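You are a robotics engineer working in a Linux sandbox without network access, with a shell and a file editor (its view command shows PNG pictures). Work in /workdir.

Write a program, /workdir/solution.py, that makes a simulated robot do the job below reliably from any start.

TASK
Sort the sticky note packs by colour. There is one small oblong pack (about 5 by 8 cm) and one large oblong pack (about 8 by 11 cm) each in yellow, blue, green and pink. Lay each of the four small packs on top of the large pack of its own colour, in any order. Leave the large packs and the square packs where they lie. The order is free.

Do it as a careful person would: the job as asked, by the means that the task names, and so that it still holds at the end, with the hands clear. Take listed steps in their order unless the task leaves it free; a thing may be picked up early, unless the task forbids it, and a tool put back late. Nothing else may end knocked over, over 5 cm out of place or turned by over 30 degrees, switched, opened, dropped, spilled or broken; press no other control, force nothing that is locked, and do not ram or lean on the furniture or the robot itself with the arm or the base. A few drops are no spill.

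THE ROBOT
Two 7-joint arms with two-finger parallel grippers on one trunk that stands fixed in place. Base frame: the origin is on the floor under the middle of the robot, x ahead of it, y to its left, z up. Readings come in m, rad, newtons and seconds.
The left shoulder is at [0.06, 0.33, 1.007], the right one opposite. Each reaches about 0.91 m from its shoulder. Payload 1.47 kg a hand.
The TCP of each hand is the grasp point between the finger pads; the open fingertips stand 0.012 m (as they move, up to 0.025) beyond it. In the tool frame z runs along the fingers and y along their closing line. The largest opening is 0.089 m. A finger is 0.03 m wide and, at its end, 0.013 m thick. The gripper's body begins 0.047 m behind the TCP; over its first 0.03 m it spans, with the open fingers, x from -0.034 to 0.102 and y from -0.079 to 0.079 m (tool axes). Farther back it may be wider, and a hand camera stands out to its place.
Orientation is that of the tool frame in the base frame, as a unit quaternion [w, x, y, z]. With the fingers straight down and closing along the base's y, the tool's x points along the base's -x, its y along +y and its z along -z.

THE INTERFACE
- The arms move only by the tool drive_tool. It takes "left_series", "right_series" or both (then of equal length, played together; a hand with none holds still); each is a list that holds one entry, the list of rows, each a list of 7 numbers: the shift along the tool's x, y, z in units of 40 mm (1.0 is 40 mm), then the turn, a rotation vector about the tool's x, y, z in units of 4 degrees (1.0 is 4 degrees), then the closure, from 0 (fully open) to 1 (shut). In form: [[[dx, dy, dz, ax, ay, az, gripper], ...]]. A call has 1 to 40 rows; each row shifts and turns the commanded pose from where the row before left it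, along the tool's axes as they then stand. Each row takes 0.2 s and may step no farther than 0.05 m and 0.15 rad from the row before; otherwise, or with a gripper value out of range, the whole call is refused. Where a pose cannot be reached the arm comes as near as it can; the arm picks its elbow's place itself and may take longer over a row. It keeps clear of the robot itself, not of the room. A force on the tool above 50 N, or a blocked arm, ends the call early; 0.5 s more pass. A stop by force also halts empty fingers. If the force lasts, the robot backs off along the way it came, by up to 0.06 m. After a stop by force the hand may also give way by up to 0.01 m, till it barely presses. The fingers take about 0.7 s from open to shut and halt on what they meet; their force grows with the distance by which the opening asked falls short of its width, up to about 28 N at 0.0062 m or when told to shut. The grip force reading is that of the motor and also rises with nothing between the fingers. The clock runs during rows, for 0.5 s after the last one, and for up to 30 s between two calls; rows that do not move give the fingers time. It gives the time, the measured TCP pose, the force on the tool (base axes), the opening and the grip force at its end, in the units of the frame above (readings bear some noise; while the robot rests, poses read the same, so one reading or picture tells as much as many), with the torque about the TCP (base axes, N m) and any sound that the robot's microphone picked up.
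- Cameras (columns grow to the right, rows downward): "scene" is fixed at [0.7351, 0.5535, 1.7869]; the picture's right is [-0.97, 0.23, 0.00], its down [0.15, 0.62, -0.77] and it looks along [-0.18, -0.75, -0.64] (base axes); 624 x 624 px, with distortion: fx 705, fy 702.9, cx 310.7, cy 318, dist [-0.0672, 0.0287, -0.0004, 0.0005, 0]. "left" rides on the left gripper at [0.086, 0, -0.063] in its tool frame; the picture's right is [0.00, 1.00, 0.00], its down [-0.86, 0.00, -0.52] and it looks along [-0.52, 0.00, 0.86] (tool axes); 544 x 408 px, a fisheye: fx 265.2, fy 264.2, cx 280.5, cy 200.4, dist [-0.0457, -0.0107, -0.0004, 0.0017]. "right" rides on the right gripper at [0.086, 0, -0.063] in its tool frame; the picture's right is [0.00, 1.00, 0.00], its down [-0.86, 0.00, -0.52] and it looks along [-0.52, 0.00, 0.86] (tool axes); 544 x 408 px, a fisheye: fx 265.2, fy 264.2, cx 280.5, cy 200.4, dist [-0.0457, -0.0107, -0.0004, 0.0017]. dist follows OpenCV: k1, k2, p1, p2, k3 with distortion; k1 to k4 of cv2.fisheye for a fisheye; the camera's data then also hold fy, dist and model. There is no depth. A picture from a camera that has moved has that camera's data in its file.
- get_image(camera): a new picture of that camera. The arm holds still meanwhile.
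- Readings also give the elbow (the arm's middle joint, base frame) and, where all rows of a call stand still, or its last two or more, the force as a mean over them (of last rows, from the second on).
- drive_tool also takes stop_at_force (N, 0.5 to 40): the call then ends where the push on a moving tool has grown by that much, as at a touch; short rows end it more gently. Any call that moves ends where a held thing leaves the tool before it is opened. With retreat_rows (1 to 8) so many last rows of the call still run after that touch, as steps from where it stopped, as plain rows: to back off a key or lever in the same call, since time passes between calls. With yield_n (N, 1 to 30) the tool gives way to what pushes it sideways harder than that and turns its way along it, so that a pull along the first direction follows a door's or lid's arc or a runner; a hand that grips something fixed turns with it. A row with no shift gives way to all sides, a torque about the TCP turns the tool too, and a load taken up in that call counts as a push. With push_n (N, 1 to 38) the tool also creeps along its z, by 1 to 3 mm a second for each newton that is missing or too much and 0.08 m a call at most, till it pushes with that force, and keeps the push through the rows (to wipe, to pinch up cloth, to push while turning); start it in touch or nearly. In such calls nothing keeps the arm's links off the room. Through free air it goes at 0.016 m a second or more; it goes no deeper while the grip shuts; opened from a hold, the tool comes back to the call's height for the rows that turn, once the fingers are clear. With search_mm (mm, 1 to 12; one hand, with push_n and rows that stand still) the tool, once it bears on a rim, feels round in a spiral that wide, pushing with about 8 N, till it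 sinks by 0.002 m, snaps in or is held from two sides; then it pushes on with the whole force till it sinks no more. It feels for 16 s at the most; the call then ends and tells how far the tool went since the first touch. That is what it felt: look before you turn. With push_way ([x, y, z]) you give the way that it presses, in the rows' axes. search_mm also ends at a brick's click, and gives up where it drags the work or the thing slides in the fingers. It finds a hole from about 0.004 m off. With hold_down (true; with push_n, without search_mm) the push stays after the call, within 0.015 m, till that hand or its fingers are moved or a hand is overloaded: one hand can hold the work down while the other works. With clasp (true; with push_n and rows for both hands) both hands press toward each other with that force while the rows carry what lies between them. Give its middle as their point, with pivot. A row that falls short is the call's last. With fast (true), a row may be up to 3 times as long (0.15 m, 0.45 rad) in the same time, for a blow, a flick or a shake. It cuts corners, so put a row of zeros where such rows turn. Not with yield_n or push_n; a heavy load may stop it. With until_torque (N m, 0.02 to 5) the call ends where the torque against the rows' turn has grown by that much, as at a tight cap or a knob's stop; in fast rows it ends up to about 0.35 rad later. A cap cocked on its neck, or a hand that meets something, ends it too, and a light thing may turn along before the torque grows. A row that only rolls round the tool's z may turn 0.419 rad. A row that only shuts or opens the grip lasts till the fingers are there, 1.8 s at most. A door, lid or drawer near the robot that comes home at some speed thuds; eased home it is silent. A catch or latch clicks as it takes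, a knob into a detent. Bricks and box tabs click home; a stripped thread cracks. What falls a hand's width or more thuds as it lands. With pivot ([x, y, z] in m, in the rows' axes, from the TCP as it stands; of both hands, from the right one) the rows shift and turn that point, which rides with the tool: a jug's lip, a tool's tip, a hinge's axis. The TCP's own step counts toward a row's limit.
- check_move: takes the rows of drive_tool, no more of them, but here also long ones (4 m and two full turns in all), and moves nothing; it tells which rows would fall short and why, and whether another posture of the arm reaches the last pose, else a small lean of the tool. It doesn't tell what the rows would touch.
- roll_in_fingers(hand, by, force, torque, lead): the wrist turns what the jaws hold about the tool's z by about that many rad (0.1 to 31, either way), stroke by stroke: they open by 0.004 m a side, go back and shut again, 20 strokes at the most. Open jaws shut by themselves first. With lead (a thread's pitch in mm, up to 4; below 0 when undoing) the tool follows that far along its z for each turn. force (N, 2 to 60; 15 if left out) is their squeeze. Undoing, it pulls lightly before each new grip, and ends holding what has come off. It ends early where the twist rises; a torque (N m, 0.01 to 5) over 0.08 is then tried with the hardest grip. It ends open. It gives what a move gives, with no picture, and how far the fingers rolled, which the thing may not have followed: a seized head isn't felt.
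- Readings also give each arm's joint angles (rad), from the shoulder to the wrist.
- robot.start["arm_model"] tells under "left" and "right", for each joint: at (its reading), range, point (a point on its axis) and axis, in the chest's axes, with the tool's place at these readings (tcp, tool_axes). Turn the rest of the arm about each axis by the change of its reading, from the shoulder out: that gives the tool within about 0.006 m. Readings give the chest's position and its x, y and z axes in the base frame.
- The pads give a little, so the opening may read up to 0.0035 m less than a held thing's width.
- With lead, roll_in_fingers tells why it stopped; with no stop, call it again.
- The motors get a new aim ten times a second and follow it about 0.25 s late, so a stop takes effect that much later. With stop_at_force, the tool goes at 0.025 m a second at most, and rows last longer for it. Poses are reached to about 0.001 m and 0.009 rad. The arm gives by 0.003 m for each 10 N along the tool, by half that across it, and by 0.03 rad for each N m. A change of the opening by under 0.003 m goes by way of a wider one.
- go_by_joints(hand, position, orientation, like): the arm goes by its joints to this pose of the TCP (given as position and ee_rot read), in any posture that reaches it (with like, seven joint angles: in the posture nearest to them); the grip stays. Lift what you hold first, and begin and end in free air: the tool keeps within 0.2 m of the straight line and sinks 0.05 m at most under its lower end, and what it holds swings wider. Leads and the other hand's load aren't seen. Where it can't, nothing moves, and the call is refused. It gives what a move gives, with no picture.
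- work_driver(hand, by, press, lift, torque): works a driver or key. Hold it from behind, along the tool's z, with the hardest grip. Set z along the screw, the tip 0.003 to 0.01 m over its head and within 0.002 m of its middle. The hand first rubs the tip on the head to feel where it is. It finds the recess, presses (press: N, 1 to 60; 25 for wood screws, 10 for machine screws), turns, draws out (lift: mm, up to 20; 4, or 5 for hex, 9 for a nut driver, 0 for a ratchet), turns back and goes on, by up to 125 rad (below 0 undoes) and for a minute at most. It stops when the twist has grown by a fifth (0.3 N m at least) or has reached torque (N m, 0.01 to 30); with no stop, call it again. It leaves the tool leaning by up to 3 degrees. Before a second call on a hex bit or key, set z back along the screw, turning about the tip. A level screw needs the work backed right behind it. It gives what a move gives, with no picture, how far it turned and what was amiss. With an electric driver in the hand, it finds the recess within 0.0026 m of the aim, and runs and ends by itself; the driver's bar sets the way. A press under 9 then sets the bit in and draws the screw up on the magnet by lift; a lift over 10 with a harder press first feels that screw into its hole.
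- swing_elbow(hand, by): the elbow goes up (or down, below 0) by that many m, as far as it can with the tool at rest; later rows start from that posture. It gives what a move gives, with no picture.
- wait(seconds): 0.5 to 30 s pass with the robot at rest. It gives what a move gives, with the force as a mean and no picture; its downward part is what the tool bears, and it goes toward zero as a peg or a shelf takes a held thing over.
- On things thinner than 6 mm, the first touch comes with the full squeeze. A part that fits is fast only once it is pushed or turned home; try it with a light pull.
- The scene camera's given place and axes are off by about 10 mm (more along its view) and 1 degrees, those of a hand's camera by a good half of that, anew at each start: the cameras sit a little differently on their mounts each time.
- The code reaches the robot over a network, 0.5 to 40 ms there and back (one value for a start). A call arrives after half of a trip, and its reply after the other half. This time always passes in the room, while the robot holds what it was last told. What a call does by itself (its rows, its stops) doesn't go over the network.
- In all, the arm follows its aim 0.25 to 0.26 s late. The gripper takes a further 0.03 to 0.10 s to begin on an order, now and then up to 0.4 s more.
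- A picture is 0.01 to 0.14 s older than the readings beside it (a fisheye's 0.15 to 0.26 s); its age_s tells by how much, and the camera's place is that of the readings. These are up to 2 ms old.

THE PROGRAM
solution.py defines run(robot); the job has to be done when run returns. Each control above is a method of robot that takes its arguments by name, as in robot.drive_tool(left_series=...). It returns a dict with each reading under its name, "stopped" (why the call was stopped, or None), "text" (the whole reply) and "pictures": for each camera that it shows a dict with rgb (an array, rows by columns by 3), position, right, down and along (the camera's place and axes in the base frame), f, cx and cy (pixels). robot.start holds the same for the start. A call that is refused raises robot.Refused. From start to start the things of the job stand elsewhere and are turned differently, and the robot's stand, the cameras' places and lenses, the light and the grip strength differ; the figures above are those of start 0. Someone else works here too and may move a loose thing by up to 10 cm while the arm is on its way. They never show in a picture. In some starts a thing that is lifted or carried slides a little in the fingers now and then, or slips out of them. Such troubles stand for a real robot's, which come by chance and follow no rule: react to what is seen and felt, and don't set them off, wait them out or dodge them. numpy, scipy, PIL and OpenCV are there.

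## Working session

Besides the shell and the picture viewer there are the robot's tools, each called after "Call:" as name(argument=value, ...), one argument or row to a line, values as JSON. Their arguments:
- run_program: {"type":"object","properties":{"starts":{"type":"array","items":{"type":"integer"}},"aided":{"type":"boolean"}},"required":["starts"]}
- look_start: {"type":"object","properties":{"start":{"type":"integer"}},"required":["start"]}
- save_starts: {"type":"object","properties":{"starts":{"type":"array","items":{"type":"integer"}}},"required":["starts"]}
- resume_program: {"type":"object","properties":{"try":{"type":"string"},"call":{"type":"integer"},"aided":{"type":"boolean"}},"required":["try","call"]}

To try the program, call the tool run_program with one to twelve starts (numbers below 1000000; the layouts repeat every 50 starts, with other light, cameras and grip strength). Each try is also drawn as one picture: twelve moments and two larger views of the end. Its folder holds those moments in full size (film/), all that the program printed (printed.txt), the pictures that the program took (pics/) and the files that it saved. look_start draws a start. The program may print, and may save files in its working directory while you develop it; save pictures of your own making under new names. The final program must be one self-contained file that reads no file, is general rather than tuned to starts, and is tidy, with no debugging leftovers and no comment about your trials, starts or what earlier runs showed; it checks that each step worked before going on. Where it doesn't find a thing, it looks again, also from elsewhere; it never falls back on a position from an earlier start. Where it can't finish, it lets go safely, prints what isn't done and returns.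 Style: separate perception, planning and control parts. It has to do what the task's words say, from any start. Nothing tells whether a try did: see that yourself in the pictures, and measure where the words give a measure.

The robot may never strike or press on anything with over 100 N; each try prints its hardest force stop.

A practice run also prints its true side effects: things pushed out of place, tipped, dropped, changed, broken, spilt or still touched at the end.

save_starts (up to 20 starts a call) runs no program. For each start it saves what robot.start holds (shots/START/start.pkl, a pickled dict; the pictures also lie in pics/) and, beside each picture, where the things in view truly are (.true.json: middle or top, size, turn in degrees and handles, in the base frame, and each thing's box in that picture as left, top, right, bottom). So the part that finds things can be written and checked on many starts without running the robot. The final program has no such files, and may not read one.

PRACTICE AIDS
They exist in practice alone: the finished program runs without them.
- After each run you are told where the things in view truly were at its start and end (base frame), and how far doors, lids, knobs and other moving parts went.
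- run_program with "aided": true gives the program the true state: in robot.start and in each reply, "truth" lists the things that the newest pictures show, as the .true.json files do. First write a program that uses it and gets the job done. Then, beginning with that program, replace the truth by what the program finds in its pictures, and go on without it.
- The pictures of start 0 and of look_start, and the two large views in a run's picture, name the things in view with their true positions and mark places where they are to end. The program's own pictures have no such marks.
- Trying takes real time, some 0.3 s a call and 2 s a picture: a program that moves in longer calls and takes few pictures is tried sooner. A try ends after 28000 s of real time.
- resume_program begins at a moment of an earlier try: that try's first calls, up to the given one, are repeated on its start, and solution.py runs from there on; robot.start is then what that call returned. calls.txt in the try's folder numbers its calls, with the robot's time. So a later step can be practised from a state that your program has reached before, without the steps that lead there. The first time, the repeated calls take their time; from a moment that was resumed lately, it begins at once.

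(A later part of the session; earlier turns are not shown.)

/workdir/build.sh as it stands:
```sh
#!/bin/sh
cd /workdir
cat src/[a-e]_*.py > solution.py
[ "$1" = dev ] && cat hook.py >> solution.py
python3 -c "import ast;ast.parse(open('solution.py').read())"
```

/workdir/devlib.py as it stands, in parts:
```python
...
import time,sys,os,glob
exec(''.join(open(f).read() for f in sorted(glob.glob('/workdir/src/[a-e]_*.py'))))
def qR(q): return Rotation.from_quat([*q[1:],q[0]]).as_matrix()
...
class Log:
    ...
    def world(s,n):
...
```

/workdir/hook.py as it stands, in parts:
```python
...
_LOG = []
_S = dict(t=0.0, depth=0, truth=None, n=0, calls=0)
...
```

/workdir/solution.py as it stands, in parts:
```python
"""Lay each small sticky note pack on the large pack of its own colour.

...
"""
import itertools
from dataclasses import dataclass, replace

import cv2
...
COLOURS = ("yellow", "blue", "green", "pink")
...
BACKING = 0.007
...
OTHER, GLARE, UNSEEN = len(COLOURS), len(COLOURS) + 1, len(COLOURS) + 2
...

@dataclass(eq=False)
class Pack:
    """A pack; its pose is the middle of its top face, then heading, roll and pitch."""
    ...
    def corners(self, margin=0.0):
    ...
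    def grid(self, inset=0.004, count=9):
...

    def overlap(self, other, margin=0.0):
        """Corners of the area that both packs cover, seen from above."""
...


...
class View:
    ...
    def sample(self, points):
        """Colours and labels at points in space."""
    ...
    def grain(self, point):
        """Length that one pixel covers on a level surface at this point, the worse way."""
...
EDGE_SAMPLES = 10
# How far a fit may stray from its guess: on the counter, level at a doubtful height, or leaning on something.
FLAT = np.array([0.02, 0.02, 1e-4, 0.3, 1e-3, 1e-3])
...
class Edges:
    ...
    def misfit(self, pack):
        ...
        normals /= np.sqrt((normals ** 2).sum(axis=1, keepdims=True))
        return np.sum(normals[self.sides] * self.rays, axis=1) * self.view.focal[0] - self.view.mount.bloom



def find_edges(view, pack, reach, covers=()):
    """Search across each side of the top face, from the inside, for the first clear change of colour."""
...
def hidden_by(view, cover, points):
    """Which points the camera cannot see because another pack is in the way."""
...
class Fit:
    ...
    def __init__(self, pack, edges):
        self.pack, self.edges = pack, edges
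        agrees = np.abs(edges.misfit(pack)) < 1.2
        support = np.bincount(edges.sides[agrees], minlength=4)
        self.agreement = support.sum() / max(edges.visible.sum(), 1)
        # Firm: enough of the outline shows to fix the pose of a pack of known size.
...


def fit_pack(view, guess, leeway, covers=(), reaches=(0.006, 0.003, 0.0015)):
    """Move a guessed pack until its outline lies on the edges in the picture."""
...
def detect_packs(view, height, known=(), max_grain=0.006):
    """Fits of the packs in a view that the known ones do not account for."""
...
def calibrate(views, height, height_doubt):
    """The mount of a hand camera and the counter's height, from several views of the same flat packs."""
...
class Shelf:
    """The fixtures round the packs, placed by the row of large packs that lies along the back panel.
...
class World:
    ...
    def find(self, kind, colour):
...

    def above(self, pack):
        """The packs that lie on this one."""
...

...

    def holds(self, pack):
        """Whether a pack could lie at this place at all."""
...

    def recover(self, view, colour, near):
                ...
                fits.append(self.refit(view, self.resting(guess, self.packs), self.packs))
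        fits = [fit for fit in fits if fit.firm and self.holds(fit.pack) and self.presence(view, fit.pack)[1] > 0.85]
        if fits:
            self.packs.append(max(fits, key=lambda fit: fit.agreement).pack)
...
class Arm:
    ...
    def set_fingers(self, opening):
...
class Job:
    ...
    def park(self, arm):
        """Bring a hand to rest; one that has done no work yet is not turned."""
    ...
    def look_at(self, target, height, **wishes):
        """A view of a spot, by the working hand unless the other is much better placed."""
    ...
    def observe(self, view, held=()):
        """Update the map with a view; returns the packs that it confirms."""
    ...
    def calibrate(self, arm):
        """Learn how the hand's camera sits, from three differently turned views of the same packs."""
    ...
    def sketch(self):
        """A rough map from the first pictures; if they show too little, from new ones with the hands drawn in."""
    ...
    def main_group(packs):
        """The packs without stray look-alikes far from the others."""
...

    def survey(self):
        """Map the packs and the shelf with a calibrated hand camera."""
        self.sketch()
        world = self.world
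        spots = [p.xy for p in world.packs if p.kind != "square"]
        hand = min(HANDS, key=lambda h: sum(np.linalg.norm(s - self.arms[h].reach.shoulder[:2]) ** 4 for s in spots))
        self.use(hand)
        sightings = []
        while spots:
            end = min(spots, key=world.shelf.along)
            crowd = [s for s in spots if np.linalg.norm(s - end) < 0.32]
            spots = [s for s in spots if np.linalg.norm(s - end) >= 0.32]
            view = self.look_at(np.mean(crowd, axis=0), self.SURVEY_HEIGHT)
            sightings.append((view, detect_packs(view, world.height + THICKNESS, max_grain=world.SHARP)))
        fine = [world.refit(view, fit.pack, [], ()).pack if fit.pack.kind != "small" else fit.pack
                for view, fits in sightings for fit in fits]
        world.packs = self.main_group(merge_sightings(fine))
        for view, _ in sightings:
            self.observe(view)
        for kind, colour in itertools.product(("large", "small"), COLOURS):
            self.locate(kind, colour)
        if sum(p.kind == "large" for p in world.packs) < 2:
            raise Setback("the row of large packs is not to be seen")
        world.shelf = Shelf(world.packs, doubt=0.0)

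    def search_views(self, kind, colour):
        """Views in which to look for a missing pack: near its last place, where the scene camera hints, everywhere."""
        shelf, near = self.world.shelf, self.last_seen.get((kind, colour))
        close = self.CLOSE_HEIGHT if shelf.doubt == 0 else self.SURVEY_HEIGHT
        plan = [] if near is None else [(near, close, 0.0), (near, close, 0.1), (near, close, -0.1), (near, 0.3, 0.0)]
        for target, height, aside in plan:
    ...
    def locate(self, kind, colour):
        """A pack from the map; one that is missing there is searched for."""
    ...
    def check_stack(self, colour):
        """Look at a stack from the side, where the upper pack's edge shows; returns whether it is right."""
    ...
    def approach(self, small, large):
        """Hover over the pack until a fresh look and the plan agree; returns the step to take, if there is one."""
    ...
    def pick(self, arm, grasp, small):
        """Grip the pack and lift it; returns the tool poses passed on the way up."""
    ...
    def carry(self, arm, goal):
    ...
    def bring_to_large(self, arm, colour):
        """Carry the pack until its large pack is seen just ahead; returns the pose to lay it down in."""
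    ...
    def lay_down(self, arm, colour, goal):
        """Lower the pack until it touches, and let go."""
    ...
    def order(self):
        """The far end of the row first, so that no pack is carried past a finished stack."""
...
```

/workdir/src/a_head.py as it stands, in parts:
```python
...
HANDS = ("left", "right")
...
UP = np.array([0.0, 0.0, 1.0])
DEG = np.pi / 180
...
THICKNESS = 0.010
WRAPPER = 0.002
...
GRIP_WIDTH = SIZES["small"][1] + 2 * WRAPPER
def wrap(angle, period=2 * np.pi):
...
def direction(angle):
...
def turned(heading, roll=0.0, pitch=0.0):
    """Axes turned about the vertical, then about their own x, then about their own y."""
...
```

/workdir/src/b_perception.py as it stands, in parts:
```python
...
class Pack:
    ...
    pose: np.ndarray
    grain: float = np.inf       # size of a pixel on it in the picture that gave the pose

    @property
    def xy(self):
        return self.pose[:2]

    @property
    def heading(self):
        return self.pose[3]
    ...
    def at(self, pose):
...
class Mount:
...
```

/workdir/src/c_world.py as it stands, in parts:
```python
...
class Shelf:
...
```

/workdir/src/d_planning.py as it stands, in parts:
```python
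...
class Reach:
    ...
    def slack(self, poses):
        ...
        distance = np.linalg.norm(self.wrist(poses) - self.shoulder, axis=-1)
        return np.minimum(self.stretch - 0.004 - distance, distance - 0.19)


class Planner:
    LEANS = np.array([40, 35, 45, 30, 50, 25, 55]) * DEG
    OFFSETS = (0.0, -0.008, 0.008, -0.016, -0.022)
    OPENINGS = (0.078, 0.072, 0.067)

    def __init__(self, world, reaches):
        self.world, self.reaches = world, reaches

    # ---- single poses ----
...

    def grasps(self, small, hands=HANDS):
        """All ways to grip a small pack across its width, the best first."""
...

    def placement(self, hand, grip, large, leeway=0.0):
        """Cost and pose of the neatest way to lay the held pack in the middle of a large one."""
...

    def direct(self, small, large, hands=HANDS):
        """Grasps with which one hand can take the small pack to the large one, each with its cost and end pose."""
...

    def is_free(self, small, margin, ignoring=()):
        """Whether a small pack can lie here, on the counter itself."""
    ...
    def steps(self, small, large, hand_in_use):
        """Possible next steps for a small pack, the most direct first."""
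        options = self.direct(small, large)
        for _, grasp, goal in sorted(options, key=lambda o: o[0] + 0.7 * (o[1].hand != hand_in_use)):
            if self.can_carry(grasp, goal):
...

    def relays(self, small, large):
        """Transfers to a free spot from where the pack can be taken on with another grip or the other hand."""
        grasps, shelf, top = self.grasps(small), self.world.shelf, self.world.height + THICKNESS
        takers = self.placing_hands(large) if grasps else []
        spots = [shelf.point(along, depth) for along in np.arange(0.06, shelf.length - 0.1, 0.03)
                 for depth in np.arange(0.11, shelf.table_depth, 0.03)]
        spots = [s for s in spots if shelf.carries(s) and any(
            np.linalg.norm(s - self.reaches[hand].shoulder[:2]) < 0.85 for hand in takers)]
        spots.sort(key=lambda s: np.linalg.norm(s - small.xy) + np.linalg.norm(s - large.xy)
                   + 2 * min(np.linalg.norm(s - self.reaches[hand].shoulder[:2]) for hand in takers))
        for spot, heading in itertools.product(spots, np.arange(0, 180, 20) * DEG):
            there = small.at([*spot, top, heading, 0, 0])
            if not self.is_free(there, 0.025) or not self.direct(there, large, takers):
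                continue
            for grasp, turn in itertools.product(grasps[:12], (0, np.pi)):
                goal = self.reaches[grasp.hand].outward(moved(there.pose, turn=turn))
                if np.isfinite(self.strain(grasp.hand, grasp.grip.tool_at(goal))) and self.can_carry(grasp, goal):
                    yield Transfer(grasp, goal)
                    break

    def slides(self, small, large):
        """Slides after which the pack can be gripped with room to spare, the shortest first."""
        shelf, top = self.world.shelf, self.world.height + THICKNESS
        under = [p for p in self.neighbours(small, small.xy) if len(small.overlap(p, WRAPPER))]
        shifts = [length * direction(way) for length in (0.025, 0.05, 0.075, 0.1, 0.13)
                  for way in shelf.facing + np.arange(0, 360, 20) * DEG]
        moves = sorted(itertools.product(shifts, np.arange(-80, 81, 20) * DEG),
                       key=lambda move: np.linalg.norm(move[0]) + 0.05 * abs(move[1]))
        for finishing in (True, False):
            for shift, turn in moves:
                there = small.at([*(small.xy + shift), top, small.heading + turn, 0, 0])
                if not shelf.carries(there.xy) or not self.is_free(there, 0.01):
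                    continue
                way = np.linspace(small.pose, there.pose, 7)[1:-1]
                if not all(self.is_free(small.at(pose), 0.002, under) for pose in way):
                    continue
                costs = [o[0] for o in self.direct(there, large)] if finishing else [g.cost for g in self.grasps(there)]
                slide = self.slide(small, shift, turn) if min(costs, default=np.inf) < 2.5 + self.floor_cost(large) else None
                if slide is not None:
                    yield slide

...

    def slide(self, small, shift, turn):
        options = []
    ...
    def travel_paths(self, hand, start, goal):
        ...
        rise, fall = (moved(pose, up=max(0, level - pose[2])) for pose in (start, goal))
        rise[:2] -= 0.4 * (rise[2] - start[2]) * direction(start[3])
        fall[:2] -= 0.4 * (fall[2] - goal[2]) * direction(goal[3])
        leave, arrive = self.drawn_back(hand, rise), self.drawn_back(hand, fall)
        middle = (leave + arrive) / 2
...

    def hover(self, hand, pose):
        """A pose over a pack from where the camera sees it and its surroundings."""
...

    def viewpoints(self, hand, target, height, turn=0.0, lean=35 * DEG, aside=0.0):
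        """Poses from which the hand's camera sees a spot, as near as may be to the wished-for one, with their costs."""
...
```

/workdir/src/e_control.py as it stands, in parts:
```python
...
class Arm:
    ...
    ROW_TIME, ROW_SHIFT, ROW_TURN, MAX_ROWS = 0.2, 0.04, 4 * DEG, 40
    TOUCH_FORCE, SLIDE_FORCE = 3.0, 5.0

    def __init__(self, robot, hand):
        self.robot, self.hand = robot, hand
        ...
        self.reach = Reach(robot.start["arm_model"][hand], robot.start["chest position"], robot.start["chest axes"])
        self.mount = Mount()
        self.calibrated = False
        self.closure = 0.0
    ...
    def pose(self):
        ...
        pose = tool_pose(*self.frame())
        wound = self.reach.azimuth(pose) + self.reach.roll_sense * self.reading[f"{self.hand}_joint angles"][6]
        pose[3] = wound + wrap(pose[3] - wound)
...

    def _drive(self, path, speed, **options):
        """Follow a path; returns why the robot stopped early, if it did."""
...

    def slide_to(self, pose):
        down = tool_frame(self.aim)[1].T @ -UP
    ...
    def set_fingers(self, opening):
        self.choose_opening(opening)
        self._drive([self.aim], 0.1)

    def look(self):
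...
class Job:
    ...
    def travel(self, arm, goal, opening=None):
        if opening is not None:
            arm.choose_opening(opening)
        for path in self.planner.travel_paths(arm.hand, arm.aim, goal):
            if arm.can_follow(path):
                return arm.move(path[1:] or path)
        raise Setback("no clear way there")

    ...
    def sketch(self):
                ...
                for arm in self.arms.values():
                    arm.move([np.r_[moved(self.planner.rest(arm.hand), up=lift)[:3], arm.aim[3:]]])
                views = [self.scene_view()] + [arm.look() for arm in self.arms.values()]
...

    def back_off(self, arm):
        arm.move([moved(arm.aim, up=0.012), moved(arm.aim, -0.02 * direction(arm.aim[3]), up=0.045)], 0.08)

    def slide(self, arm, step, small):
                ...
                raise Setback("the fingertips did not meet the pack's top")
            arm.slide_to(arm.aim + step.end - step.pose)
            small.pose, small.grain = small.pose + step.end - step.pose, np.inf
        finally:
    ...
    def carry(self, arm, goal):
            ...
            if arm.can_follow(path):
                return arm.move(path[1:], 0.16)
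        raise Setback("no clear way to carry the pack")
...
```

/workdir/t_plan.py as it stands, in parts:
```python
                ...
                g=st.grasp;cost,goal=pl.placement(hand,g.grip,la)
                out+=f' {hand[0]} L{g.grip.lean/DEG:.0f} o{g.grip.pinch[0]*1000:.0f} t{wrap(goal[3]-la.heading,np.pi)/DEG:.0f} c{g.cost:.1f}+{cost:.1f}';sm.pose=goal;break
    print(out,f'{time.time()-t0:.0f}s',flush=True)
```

```bash
cd /workdir && cp -r src src_v1 && python3 - <<'EOF'
import re
def sub(path,old,new,count=1):
    s=open(path).read()
    assert s.count(old)>=1,(path,old[:60])
    assert count!=1 or s.count(old)==1,(path,'many',old[:60])
    open(path,'w').write(s.replace(old,new))
def between(path,a,b,new):
    s=open(path).read();i=s.index(a);j=s.index(b,i);open(path,'w').write(s[:i]+new+s[j:])
D='src/d_planning.py';E='src/e_control.py'
sub(D,'''class Planner:
    LEANS''','''class Joints:
    """The arm's posture. The elbow is uppermost when the upper arm is not rolled about itself."""
    UPPER_ARM = 2

    def __init__(self, model, chest_position):
        self.at, self.points, self.axes = (np.array(model[key]) for key in ("at", "point", "axis"))
        self.tcp, self.tool_axes = np.array(model["tcp"]), np.array(model["tool_axes"]).T
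        self.chest = np.array(chest_position)

    def forward(self, angles):
        """The TCP, the tool's axes and the Jacobian."""
        turn, shift, points, axes = np.eye(3), self.chest, [], []
        steps = Rotation.from_rotvec(self.axes * (angles - self.at)[:, None]).as_matrix()
        for point, axis, step in zip(self.points, self.axes, steps):
            points.append(turn @ point + shift)
            axes.append(turn @ axis)
            turn = turn @ step
            shift = points[-1] - turn @ point
        tcp = turn @ self.tcp + shift
        return tcp, turn @ self.tool_axes, np.c_[np.cross(axes, tcp - points), axes].T

    def nearest(self, angles, position, axes, free=1.0):
        """The posture for a tool frame that moves the free joints least, as the robot itself picks it."""
        for _ in range(6):
            tcp, tool_axes, jacobian = self.forward(angles)
            error = np.r_[position - tcp, Rotation.from_matrix(axes @ tool_axes.T).as_rotvec()]
            jacobian = jacobian * free
            angles = angles + jacobian.T @ np.linalg.solve(jacobian @ jacobian.T + 1e-3 * np.eye(6), error)
        return angles

    def rows_until_rolled(self, angles, poses, limit):
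        """How many of the poses can be followed before the upper arm has rolled past a limit."""
        for count, frame in enumerate(zip(*tool_frame(poses))):
            angles = self.nearest(angles, *frame)
            if abs(angles[self.UPPER_ARM]) > limit:
                return count
        return len(poses)

    def elbow_raised(self, angles, stray=0.004):
        """A posture with the elbow higher and the tool where it is; the tool strays only a little on the way."""
        position, axes, _ = self.forward(angles)
        rolled = np.arange(len(angles)) == self.UPPER_ARM
        best = angles
        for roll in np.linspace(angles[self.UPPER_ARM], 0, 9)[1:]:
            trial = self.nearest(np.where(rolled, roll, best), position, axes, ~rolled)
            if max(np.linalg.norm(self.forward(q)[0] - position) for q in (trial, (angles + trial) / 2)) > stray:
                break
            best = trial
        return best


class Planner:
    LEANS''')
sub(D,'''    OPENINGS = (0.078, 0.072, 0.067)

    def __init__(self, world, reaches):
        self.world, self.reaches = world, reaches
''','''    TWISTS = np.array([0, 11, -11, 22, -22]) * DEG      # the closing fingers turn a pack into line
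    OPENINGS = np.array([0.078, 0.072, 0.067])

    def __init__(self, world, reaches):
        self.world, self.reaches = world, reaches
        self.placing_costs = {}
''')
between(D,"    def grasps(self","    def placement(self",'''    def grasps(self, small, hands=HANDS, twists=(0.0,)):
        """All ways to grip a small pack across its width, the best first."""
        obstacles, found = self.neighbours(small, small.xy), []
        under = self.supports(small)
        leans, offsets = (a.ravel() for a in np.meshgrid(self.LEANS, self.OFFSETS))
        pinches = np.c_[offsets, 0 * offsets, 0 * offsets + 0.001 - THICKNESS]
        liking = 1.5 * np.abs(leans - 40 * DEG) + 40 * np.abs(offsets)
        for end, twist in itertools.product((0, np.pi), twists):
            gripped = small.axes @ turned(end + twist)
            angles = Rotation.from_matrix(gripped).as_euler("ZXY")
            poses = np.c_[small.pose[:3] + pinches @ (small.axes @ turned(end)).T, angles - np.outer(leans, [0, 0, 1])]
            strains = {hand: np.maximum(self.strain(hand, poses), self.strain(hand, moved(poses, up=0.03)))
                       for hand in hands if self.reaches[hand].slack(poses).max() > 0}
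            if all(np.isinf(strain).all() for strain in strains.values()):
                continue
            may_turn = {pinch[0]: twist == 0 or self.is_free(small.at([*(pose[:3] - gripped @ pinch), *angles]), -0.003, under)
                        for pose, pinch in zip(poses[::len(self.LEANS)], pinches[::len(self.LEANS)])}
            openings = self.OPENINGS + 0.022 * abs(twist)
            rises = np.array([self.rise_needed(tool_points(poses, finger_points(GRIP_WIDTH, opening)), obstacles, 0.004)
                              for opening in openings]).clip(0, None)
            crowding = rises * 300 + 0.3 * np.arange(len(openings))[:, None]
            for hand, strain in strains.items():
                for i, k in enumerate(crowding.argmin(axis=0)):
                    if np.isfinite(strain[i]) and rises[k, i] < 0.0045 and may_turn[offsets[i]]:
                        pose = self.reaches[hand].outward(moved(poses[i], up=rises[k, i]))
                        cost = strain[i] + liking[i] + crowding[k, i] + 1.8 * abs(twist)
                        found.append(Grasp(hand, Grip(leans[i], pinches[i] + rises[k, i] * UP), pose, openings[k], cost))
        return sorted(found, key=lambda grasp: grasp.cost)

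''')
between(D,"    def direct(self","    def is_free(self",'''    def direct(self, small, large, hands=HANDS, twists=(0.0,)):
        """Grasps with which one hand can take the small pack to the large one, each with its cost and end pose."""
        options = []
        for grasp in self.grasps(small, hands, twists):
            if options and grasp.cost > min(cost for cost, _, _ in options) + 0.5:
                break
            key = (grasp.hand, grasp.grip.lean, grasp.grip.pinch[0], large.pose.tobytes())
            if key not in self.placing_costs:
                self.placing_costs[key] = self.placement(grasp.hand, grasp.grip, large)
            cost, goal = self.placing_costs[key]
            if np.isfinite(cost):
                options.append((grasp.cost + cost, grasp, goal))
        return sorted(options, key=lambda option: option[0])

''')
sub(D,'''    def grasps(self, small''','''    def supports(self, small):
        return [p for p in self.neighbours(small, small.xy) if len(small.overlap(p, WRAPPER))]

    def grasps(self, small''')
sub(D,"options = self.direct(small, large)\n","options = self.direct(small, large, twists=self.TWISTS)\n")
between(D,"    def relays(self","    def slide(self",'''    def relays(self, small, large):
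        """Transfers to a free spot from where the pack can be taken on with another grip or the other hand."""
        grasps, shelf, top = self.grasps(small, twists=self.TWISTS), self.world.shelf, self.world.height + THICKNESS
        takers = self.placing_hands(large) if grasps else []
        givers = [g for hand in HANDS for g in [g for g in grasps if g.hand == hand][:5]]

        def distance(spot, hands):
            return min((np.linalg.norm(spot - self.reaches[hand].shoulder[:2]) for hand in hands), default=np.inf)

        spots = [shelf.point(along, depth) for along in np.arange(0.06, shelf.length - 0.1, 0.03)
                 for depth in np.arange(0.11, shelf.table_depth, 0.03)]
        spots = [s for s in spots if shelf.carries(s) and max(distance(s, takers), distance(s, {g.hand for g in givers})) < 0.85]
        spots.sort(key=lambda s: np.linalg.norm(s - small.xy) + np.linalg.norm(s - large.xy) + 2 * distance(s, takers))
        for spot, heading in itertools.product(spots, np.arange(0, 180, 20) * DEG):
            there = small.at([*spot, top, heading, 0, 0])
            if not self.is_free(there, 0.025) or not self.easy_to_take(there, large, takers):
                continue
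            for grasp, turn in itertools.product(sorted(givers, key=lambda g: g.cost), (0, np.pi)):
                goal = self.reaches[grasp.hand].outward(moved(there.pose, turn=turn))
                if self.strain(grasp.hand, grasp.grip.tool_at(goal)) < 1.5 and self.can_carry(grasp, goal):
                    yield Transfer(grasp, goal)
                    break

    def easy_to_take(self, small, large, hands, limit=1.5):
        return any(grasp.cost < limit for _, grasp, _ in self.direct(small, large, hands))

    def slides(self, small, large):
        """Slides after which the pack can be gripped with room to spare, the shortest first.

        A pack that lies on another is slid only a little, as it may drag that one along.
        """
        shelf, under, takers = self.world.shelf, self.supports(small), self.placing_hands(large)
        if any(p.dragged > 0.03 for p in under):
            return
        lengths, turns = ([0.02], [0]) if under else ([0.03, 0.05, 0.075, 0.1, 0.13], np.arange(-60, 61, 30) * DEG)
        shifts = [length * direction(way) for length in lengths for way in shelf.facing + np.arange(0, 360, 20) * DEG]
        moves = []
        for shift, turn in sorted(itertools.product(shifts, turns), key=lambda m: np.linalg.norm(m[0]) + 0.07 * abs(m[1])):
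            *way, there = map(small.at, np.linspace(small.pose, moved(small.pose, shift, turn=turn), 6)[1:])
            if (shelf.carries(there.xy) and self.is_free(there, 0.01, under)
                    and all(self.is_free(pack, -0.003, under) for pack in way)):
                moves.append((shift, turn, there))
        tests = (lambda pack: self.easy_to_take(pack, large, takers),
                 lambda pack: self.direct(pack, large, takers, self.TWISTS),
                 lambda pack: self.grasps(pack, twists=self.TWISTS))
        for test, (shift, turn, there) in itertools.product(tests, moves):
            slide = self.slide(small, shift, turn)
            if slide is not None and test(there):
                yield slide

''')
between(D,"    def hover(self","    def viewpoints(self",'''    def homeward(self, hand, pose):
        return -direction(self.reaches[hand].azimuth(pose))

    def hover(self, hand, pose):
        """A pose over a pack from where the camera sees it and its surroundings."""
        level = pose * [1, 1, 1, 1, 0, 1]
        options = np.array([moved(level, home * self.homeward(hand, pose) - back * direction(pose[3]), up=0.055)
                            for home in (0, 0.02, 0.04, 0.06) for back in (0.035, 0.05, 0.02, 0)])
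        return options[np.isfinite(self.strain(hand, options)).argmax()]

''')
sub(D,'''        rise[:2] -= 0.4 * (rise[2] - start[2]) * direction(start[3])
        fall[:2] -= 0.4 * (fall[2] - goal[2]) * direction(goal[3])
''','''        rise[:2] += 0.4 * (rise[2] - start[2]) * self.homeward(hand, start)
        fall[:2] += 0.4 * (fall[2] - goal[2]) * self.homeward(hand, goal)
''')
sub(D,"return np.minimum(self.stretch - 0.004 - distance, distance - 0.19)","return np.minimum(self.stretch - 0.004 - distance, (distance - 0.19) / 2)")
sub('src/b_perception.py','''    grain: float = np.inf       # size of a pixel on it in the picture that gave the pose
''','''    grain: float = np.inf       # size of a pixel on it in the picture that gave the pose
    dragged: float = 0.0        # how far other packs have been slid over it
''')
# ---- control
sub(E,'''    TOUCH_FORCE, SLIDE_FORCE = 3.0, 5.0
''','''    TOUCH_FORCE, SLIDE_FORCE = 3.0, 5.0
    ROLL_LIMIT = 32 * DEG       # of the upper arm: beyond it the elbow sinks toward the counter
''')
sub(E,'''        self.mount = Mount()
        self.calibrated''','''        self.joints = Joints(robot.start["arm_model"][hand], robot.start["chest position"])
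        self.mount = Mount()
        self.calibrated''')
sub(E,'''    @property
    def pose(self):''','''    @property
    def angles(self):
        return np.array(self.reading[f"{self.hand}_joint angles"])

    @property
    def pose(self):''')
sub(E,'''self.reach.roll_sense * self.reading[f"{self.hand}_joint angles"][6]''','self.reach.roll_sense * self.angles[6]')
between(E,"    def _drive(self","    def slide_to(self",'''    def _call(self, control, **arguments):
        """Run one of the robot's controls; returns why it stopped early, if it did."""
        try:
            self.reading = control(**arguments)
        except self.robot.Refused as refusal:
            raise Setback(f"a move was refused: {refusal}") from refusal
        stopped = self.reading["stopped"]
        if self.grip is not None and (not self.gripping or "left the tool" in (stopped or "")):
            self.grip, self.aim = None, self.pose
            raise Slipped("the pack slipped out of the fingers")
        return stopped

    def _drive(self, poses, **options):
        """Pass through poses, one a row; returns why the robot stopped early, if it did."""
        for part in np.array_split(poses, -(-len(poses) // self.MAX_ROWS)):
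            stopped = self._call(self.robot.drive_tool, **{f"{self.hand}_series": [self._rows(part)]}, **options)
            lag = self.pose - part[-1]
            lag[3] = wrap(lag[3])
            miss = max(np.linalg.norm(lag[:3]), 0.15 * np.abs(lag[3:]).max())
            self.aim = part[-1] + (lag if stopped or miss > 0.005 or "push_n" in options else 0.3 * lag)
            if stopped or miss > 0.015:
                return stopped or "the arm fell short"
        return None

    def _steps(self, path, speed):
        return interpolate([self.aim, *path], speed * self.ROW_TIME, min(0.13, 2 * speed))

    def move(self, path, speed, **options):
        stopped = self._drive(self._steps(path, speed), **options)
        if stopped:
            raise Setback(stopped)

    def raise_elbow(self):
        """Bring the elbow back up if it has drifted to the side; the hand must be in free air."""
        for _ in range(4):
            roll = self.angles[Joints.UPPER_ARM]
            posture = self.joints.elbow_raised(self.angles)
            if abs(roll) < self.ROLL_LIMIT / 2 or abs(posture[Joints.UPPER_ARM] - roll) < 4 * DEG:
                return
            try:
                stopped = self._call(self.robot.go_by_joints, hand=self.hand, like=posture.tolist(),
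                                     position=self.reading[f"{self.hand}_position"],
                                     orientation=self.reading[f"{self.hand}_ee_rot"])
            except Slipped:
                raise
            except Setback:
                stopped = self._call(self.robot.swing_elbow, hand=self.hand, by=0.2)
            self.aim = self.pose
            if stopped:
                raise Setback(stopped)

    def travel(self, path, speed):
        """Move through free air, with a halt to raise the elbow wherever it would sink."""
        poses = self._steps(path, speed)
        while len(poses):
            count = max(4, self.joints.rows_until_rolled(self.angles, poses, self.ROLL_LIMIT))
            stopped = self._drive(poses[:count])
            if stopped:
                raise Setback(stopped)
            self.raise_elbow()
            poses = poses[count:]

    def feel_down(self, pose):
        """Go slowly to a pose; returns whether the tool touched something on the way."""
        stopped = self._drive(self._steps([pose], 0.011), stop_at_force=self.TOUCH_FORCE)
        if stopped and "force" not in stopped:
            raise Setback(stopped)
        return stopped is not None

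''')
sub(E,"        self._drive([self.aim], 0.1)\n","        self._drive(self.aim[None])\n")
sub(E,'''            arm.choose_opening(opening)
        for path in self.planner.travel_paths(arm.hand, arm.aim, goal):
            if arm.can_follow(path):
                return arm.move(path[1:] or path)''','''            arm.choose_opening(opening)
        arm.raise_elbow()
        for path in self.planner.travel_paths(arm.hand, arm.aim, goal):
            if arm.can_follow(path):
                return arm.travel(path[1:] or path, 0.2)''')
sub(E,"arm.move([np.r_[moved(self.planner.rest(arm.hand), up=lift)[:3], arm.aim[3:]]])","arm.travel([np.r_[moved(self.planner.rest(arm.hand), up=lift)[:3], arm.aim[3:]]], 0.2)")
sub(E,"return arm.move(path[1:], 0.16)","return arm.travel(path[1:], 0.16)")
sub(E,"moved(arm.aim, -0.02 * direction(arm.aim[3]), up=0.045)], 0.08)","moved(arm.aim, home, up=0.05)], 0.08)")
sub(E,'''    def back_off(self, arm):
''','''    def back_off(self, arm):
        home = 0.025 * self.planner.homeward(arm.hand, arm.aim)
''')
sub(E,'''            arm.slide_to(arm.aim + step.end - step.pose)
''','''            for pack in self.planner.supports(small):
                pack.dragged += np.linalg.norm((step.end - step.pose)[:2])
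            arm.slide_to(arm.aim + step.end - step.pose)
''')
EOF
sed -i 's/ L{g.grip.lean\/DEG:.0f} o/ L{g.grip.lean\/DEG:.0f} w{wrap(g.pose[3]-sm.heading,np.pi)\/DEG:.0f} o/' t_plan.py
export OMP_NUM_THREADS=1 OPENBLAS_NUM_THREADS=1; (python3 t_plan.py 0 1 2 3 8 10 14 15 > /tmp/a.txt 2>&1 & python3 t_plan.py 17 21 25 26 27 28 29 > /tmp/b.txt 2>&1; wait); cat /tmp/a.txt /tmp/b.txt
```

```text
0: |p r L40 w-0 o0 t80 c0.4+1.2 |g r L45 w11 o0 t-90 c1.1+0.0 |b r L55 w0 o-8 t-90 c0.9+0.1 |y r L45 w0 o0 t-90 c0.5+0.0 1s
1: |p l L40 w0 o0 t80 c0.2+1.2 |g l L45 w0 o0 t-90 c0.5+0.0 |b l L55 w0 o-8 t-90 c0.8+0.1 |y l L40 w0 o-8 t-90 c0.5+0.0 1s
2: |p r L40 w-0 o-8 t80 c0.7+1.1 |g r L45 w11 o0 t-90 c0.8+0.3 |b r L55 w0 o0 t-90 c0.8+0.1 |y r L50 w0 o0 t-90 c0.8+0.0 1s
3: |p l L40 w0 o0 t80 c0.3+1.2 |g l L45 w11 o0 t-90 c1.1+0.0 |b l L55 w0 o-8 t-90 c0.8+0.1 |y l L40 w0 o-8 t-90 c0.9+0.0 1s
8: |p l L40 w0 o0 t80 c0.3+1.3 |g l L45 w11 o0 t-90 c1.1+0.2 |b l L55 w0 o-8 t-90 c0.8+0.1 |y l L40 w0 o0 t20 c0.4+0.0 1s
10: |p r L40 w0 o-8 t80 c0.7+1.1 |g r L50 w22 o0 t-90 c1.7+0.0 |b r L55 w-0 o-8 t-90 c0.8+0.1 |y r L35 w0 o0 t-90 c0.2+0.1 1s
14: |p relayl[0.71 0.15] r L45 w-0 o-8 t80 c0.8+1.1 |g l L55 w22 o0 t-20 c1.9+0.8 |b l L55 w0 o-8 t-90 c0.8+0.3 |y l L45 w0 o0 t-90 c0.6+0.1 3s
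15: |p l L40 w0 o0 t80 c0.2+1.2 |g l L45 w22 o0 t-90 c1.3+0.0 |b l L55 w0 o-8 t-90 c0.8+0.1 |y l L45 w0 o0 t-90 c0.4+0.0 1s
17: |p r L40 w11 o0 t80 c0.7+1.3 |g slider(3cm,60) r L50 w-0 o0 t-90 c0.8+0.0 |b r L55 w22 o0 t-90 c1.3+0.2 |y r L35 w0 o0 t20 c0.2+0.0 4s
21: |p l L40 w0 o0 t80 c0.8+1.2 |g l L45 w0 o0 t-90 c0.7+0.0 |b l L55 w0 o-8 t-90 c0.8+0.1 |y l L45 w0 o0 t-90 c0.6+0.0 1s
25: |p r L35 w0 o-22 t50 c1.2+0.9 |g r L35 w-22 o0 t-30 c1.5+0.4 |b r L50 w0 o-16 t80 c1.2+0.4 |y r L45 w0 o0 t-90 c0.7+0.1 1s
26: |p r L40 w0 o0 t80 c0.2+1.2 |g slider(3cm,-30) r L45 w-11 o0 t-90 c0.8+0.0 |b r L55 w0 o-8 t-90 c0.9+0.1 |y r L45 w0 o0 t-90 c0.7+0.0 2s
27: |p l L40 w0 o0 t80 c0.7+1.2 |g l L50 w-22 o0 t-90 c1.9+0.0 |b l L55 w0 o-8 t-90 c0.8+0.1 |y l L40 w-22 o-8 t-90 c1.5+0.0 1s
28: |p l L40 w0 o0 t80 c0.4+1.2 |g l L45 w22 o0 t-90 c1.3+0.0 |b l L55 w-0 o-8 t-90 c0.8+0.1 |y l L45 w-0 o0 t-90 c0.5+0.0 1s
29: |p r L40 w0 o0 t80 c0.4+1.2 |g r L45 w11 o0 t-90 c1.1+0.0 |b r L55 w-0 o-8 t-90 c0.8+0.1 |y r L45 w0 o0 t-90 c0.4+0.0 1s
```

```bash
cd /workdir && cat > ed.py <<'EOF'
def sub(path,old,new,count=1):
    s=open(path).read()
    assert s.count(old)>=1,(path,old[:60])
    assert count!=1 or s.count(old)==1,(path,'many',old[:60])
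    open(path,'w').write(s.replace(old,new))
def between(path,a,b,new):
    s=open(path).read();i=s.index(a);j=s.index(b,i) if b else len(s);open(path,'w').write(s[:i]+new+s[j:])
A,B,C,D,E=['/workdir/src/'+n+'.py' for n in 'a_head b_perception c_world d_planning e_control'.split()]
EOF
python3 - <<'EOF'
from ed import *
between(B,"# How far a fit may stray","@dataclass\nclass Edges",'''# How far a fit may stray from its guess, for a pack that lies
FLAT = np.array([0.02, 0.02, 1e-4, 0.3, 1e-3, 1e-3])        # on the counter,
PROPPED = np.array([0.02, 0.02, 5e-4, 0.3, 0.015, 0.015])   # on known packs,
LEVEL = np.array([0.05, 0.05, 0.008, 0.3, 0.012, 0.012])    # level at a doubtful height,
LEANING = np.array([0.02, 0.02, 0.003, 0.3, 0.07, 0.07])    # or on something unknown.


''')
sub(B,"self.view.mount.bloom\n\n\n\n","self.view.mount.bloom\n\n\n")
sub(B,'''        agrees = np.abs(edges.misfit(pack)) < 1.2
        support = np.bincount(edges.sides[agrees], minlength=4)
''','''        pixel = np.linalg.norm(pack.pose[:3] - edges.view.place) / edges.view.focal[0]
        misfit = np.abs(edges.misfit(pack)) / np.hypot(1.1, 0.001 / pixel)
        support = np.bincount(edges.sides[misfit < 1], minlength=4)
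        self.score = np.clip(1 - misfit ** 2, 0, None).sum() / max(edges.visible.sum(), 1)
''')
between(C,"    def above(self","    def holds(self",'''    def above(self, pack, among=None):
        """The packs that lie on this one."""
        among = self.others(pack) if among is None else among
        return [p for p in among if p.pose[2] > pack.pose[2] + 0.002 and len(p.overlap(pack))]

    def resting(self, pack, among, margin=WRAPPER):
        """The pack as it would settle at its place, on the counter and on the packs under it."""
        props = [np.c_[pack.corners(WRAPPER)[:, :2], np.full(4, self.height)]]
        for other in among if pack.kind == "small" else []:
            spots = pack.overlap(other, margin)
            normal = other.axes[:, 2]
            props.append(np.c_[spots, other.pose[2] - (spots - other.xy) @ normal[:2] / normal[2]])
        props = np.concatenate(props)
        if len(props) == 4:
            return pack.at([*pack.xy, self.height + THICKNESS, pack.heading, 0, 0])
        spots = (props[:, :2] - pack.xy) @ turned(pack.heading)[:2, :2]
        floor, slope_x, slope_y = linprog([1, 0, 0], -np.c_[np.ones(len(spots)), spots], -props[:, 2],
                                          bounds=(None, None)).x
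        return pack.at([*pack.xy, floor + THICKNESS, pack.heading, np.arctan(slope_y), -np.arctan(slope_x)])

    def refit(self, view, pack, among, held=()):
        """Fit a pack near its known place, allowing for what it lies on and what lies on it."""
        near = [p for p in among if np.linalg.norm(p.xy - pack.xy) < 0.15]
        covers = [p for p in near if p.kind == "small" and p.pose[2] > pack.pose[2] + 0.002]
        under = [p for p in near if p not in covers and len(p.overlap(pack, BACKING))]
        covers += held
        if pack.kind != "small":
            return fit_pack(view, self.resting(pack, []), FLAT, covers)
        fits = []
        for margin in (WRAPPER, 0.0, 0.004):        # the packs' true outlines are known only roughly
            guess = self.resting(fits[0].pack if fits and fits[0].firm else pack, under, margin)
            if all(np.abs(guess.pose - fit.pack.pose)[4:].max() > 0.035 for fit in fits):
                fits.append(fit_pack(view, guess, PROPPED if guess.pose[2] > self.height + 1.1 * THICKNESS else FLAT, covers))
        best = max(fits, key=lambda fit: fit.score)
        if not best.firm:
            free = fit_pack(view, pack, LEANING, covers)
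            best = free if free.complete else best
        return best

    def presence(self, view, pack, among, held=()):
        """The share of a pack's top that is in sight, and the share of that which shows its colour."""
        points = pack.grid()
        labels = view.sample(points)[1]
        in_sight = labels != UNSEEN
        for cover in [*self.above(pack, among), *held]:
            in_sight &= ~hidden_by(view, cover, points)
        labels = labels[in_sight]
        own = np.isin(labels, (COLOURS.index(pack.colour), GLARE))
        stranger = (labels < OTHER) & ~own & (pack.kind != "small")
        return in_sight.mean(), (own.sum() + stranger.sum()) / max(len(labels), 1) * own.any()

    def update(self, view, held=()):
        """Bring the map up to date with a view; returns the packs that it confirms."""
        confirmed, doubtful = [], []
        for pack in sorted(self.packs, key=lambda p: -p.pose[2]):
            others = self.others(pack)
            in_sight, coloured = self.presence(view, pack, others, held)
            if view.grain(pack.pose[:3]) > self.SHARP or in_sight < 0.3:
                continue
            fit = self.refit(view, pack, others, held)
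            if fit.firm and self.presence(view, fit.pack, others, held)[1] > 0.85:
                moved = np.linalg.norm(fit.pack.corners() - pack.corners(), axis=1).max() > 0.004
                if fit.pack.grain < (2.5 if moved else 1.3) * pack.grain:
                    pack.pose, pack.grain = fit.pack.pose, fit.pack.grain
                confirmed.append(pack)
            elif coloured < 0.8:
                self.packs.remove(pack)
            elif in_sight > 0.7:
                doubtful.append(pack)
        certain = [p for p in self.packs if p not in doubtful]
        for fit in detect_packs(view, self.height + THICKNESS, [*certain, *held], self.SHARP):
            former = [p for p in doubtful if p.twin_of(fit.pack)]
            rest = [p for p in self.packs if p not in former]
            pack = self.refit(view, fit.pack, rest, held).pack
            if self.holds(pack) and not any(pack.twin_of(p) or pack.clashes_with(p) for p in [*rest, *held]):
                self.packs = rest + [pack]
                confirmed.append(pack)
        return confirmed

''')
sub(C,'''        fits = [fit for fit in fits if fit.firm and self.holds(fit.pack) and self.presence(view, fit.pack)[1] > 0.85]
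''','''        fits = [fit for fit in fits if fit.complete and self.holds(fit.pack)
                and self.presence(view, fit.pack, self.packs)[1] > 0.85]
''')
sub(B,'''    def overlap(self, other''','''    def twin_of(self, other):
        """Whether both must be the same pack; only the square ones come more than once in a colour."""
        alike = (self.kind, self.colour) == (other.kind, other.colour)
        return alike and (self.kind != "square" or np.linalg.norm(self.xy - other.xy) < 0.06)

    def clashes_with(self, other):
        """Whether both would take up the same room; only small packs ever lie on others."""
        return "small" not in (self.kind, other.kind) and len(self.overlap(other, -0.005)) > 0

    def overlap(self, other''')
between(E,"    def survey(self)","    def search_views(self",'''    def survey(self):
        """Map the packs and the shelf with a calibrated hand camera."""
        self.sketch()
        world = self.world
        hints = world.packs
        spots = [p.xy for p in hints if p.kind != "square"]
        hints = [p for p in hints if min(np.linalg.norm(p.xy - spot) for spot in spots) < 0.22]
        self.active = min(HANDS, key=lambda h: sum(np.linalg.norm(s - self.arms[h].reach.shoulder[:2]) ** 4 for s in spots))
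        self.park(next(arm for hand, arm in self.arms.items() if hand != self.active))
        views = self.calibrate(self.arms[self.active])
        while spots:
            end = min(spots, key=world.shelf.along)
            crowd = [s for s in spots if np.linalg.norm(s - end) < 0.32]
            spots = [s for s in spots if np.linalg.norm(s - end) >= 0.32]
            views.append(self.look_at(np.mean(crowd, axis=0), self.SURVEY_HEIGHT))
        world.packs = []
        for view in views:
            self.observe(view)
        for hint in hints:
            if not any(p.colour == hint.colour and np.linalg.norm(p.xy - hint.xy) < 0.07 for p in world.packs):
                with suppress(Setback):
                    self.observe(self.look_at(hint.xy, self.SURVEY_HEIGHT))
        for kind, colour in itertools.product(("large", "small"), COLOURS):
            self.locate(kind, colour)
        if sum(p.kind == "large" for p in world.packs) < 2:
            raise Setback("the row of large packs is not to be seen")
        world.packs = self.main_group(world.packs)
        world.shelf = Shelf(world.packs, doubt=0.0)

''')
sub(A,"import itertools\n","import itertools\nfrom contextlib import suppress\n")
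EOF
cat > exp_drop.py <<'EOF'

def _drops(self):
    self.survey()
    rng=np.random.default_rng(int(abs(self.robot.start['left_position'][0])*1e4))
    w=self.world;pl=self.planner
    for colour in self.order():
        for k in range(6):
            try:
                large,small=self.locate("large",colour),self.locate("small",colour)
                if small is None or large is None: print('lost',colour);break
                step=self.approach(small,large)
                if not isinstance(step,Transfer): print('no step',colour);break
                arm=self.arms[step.hand];self.pick(arm,step.grasp,small)
                if k==5: self.lay_down(arm,colour,self.bring_to_large(arm,colour));self.check_stack(colour);break
                sq=min([p for p in w.packs if p.kind=='square' and p.colour==colour],key=lambda p:np.linalg.norm(p.xy-large.xy))
                for _ in range(200):
                    base=[sq,sq,large,sq,large][k]
                    xy=base.xy+rng.uniform(0.005,.06)*direction(rng.uniform(0,6.3))
                    goal=arm.reach.outward(np.r_[xy,w.height+.042,w.shelf.facing+rng.uniform(-.7,.7),0,0])
                    if .055<w.shelf.depth(xy)<.235 and w.shelf.along(xy)>.06 and pl.strain(arm.hand,arm.grip.tool_at(goal))<1: break
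                self.carry(arm,goal)
                arm.move([arm.grip.tool_at(goal)],.1)
                arm.grip=None;arm.set_fingers(.08)
                raise Slipped('x')
            except Slipped:
                spot=arm.pose[:2];self.last_seen['small',colour]=spot
                for aside in (0,.1,-.1):
                    v=self.look_at(spot,.2,aside=aside)
                    _LOG.append(('drop',v.n,dict(colour=colour,spot=spot)))
                    w.packs=[p for p in w.packs if (p.kind,p.colour)!=('small',colour)]
                    self.observe(v)
                if w.find('small',colour) is None:
                    T=[t for t in _S['truth'] if t['name'].startswith('small st')]
                    t=min(T,key=lambda t:np.hypot(*(t['centre'][:2]-spot)))
                    w.packs.append(w.resting(Pack(colour,'small',np.array([*t['centre'][:2],.93,t['yaw']*DEG,0,0])),w.packs))
            except Setback as e: print(colour,e)
Job.work=_drops
EOF
./build.sh dev; cat exp_drop.py >> solution.py
```

```text
(no output)
```

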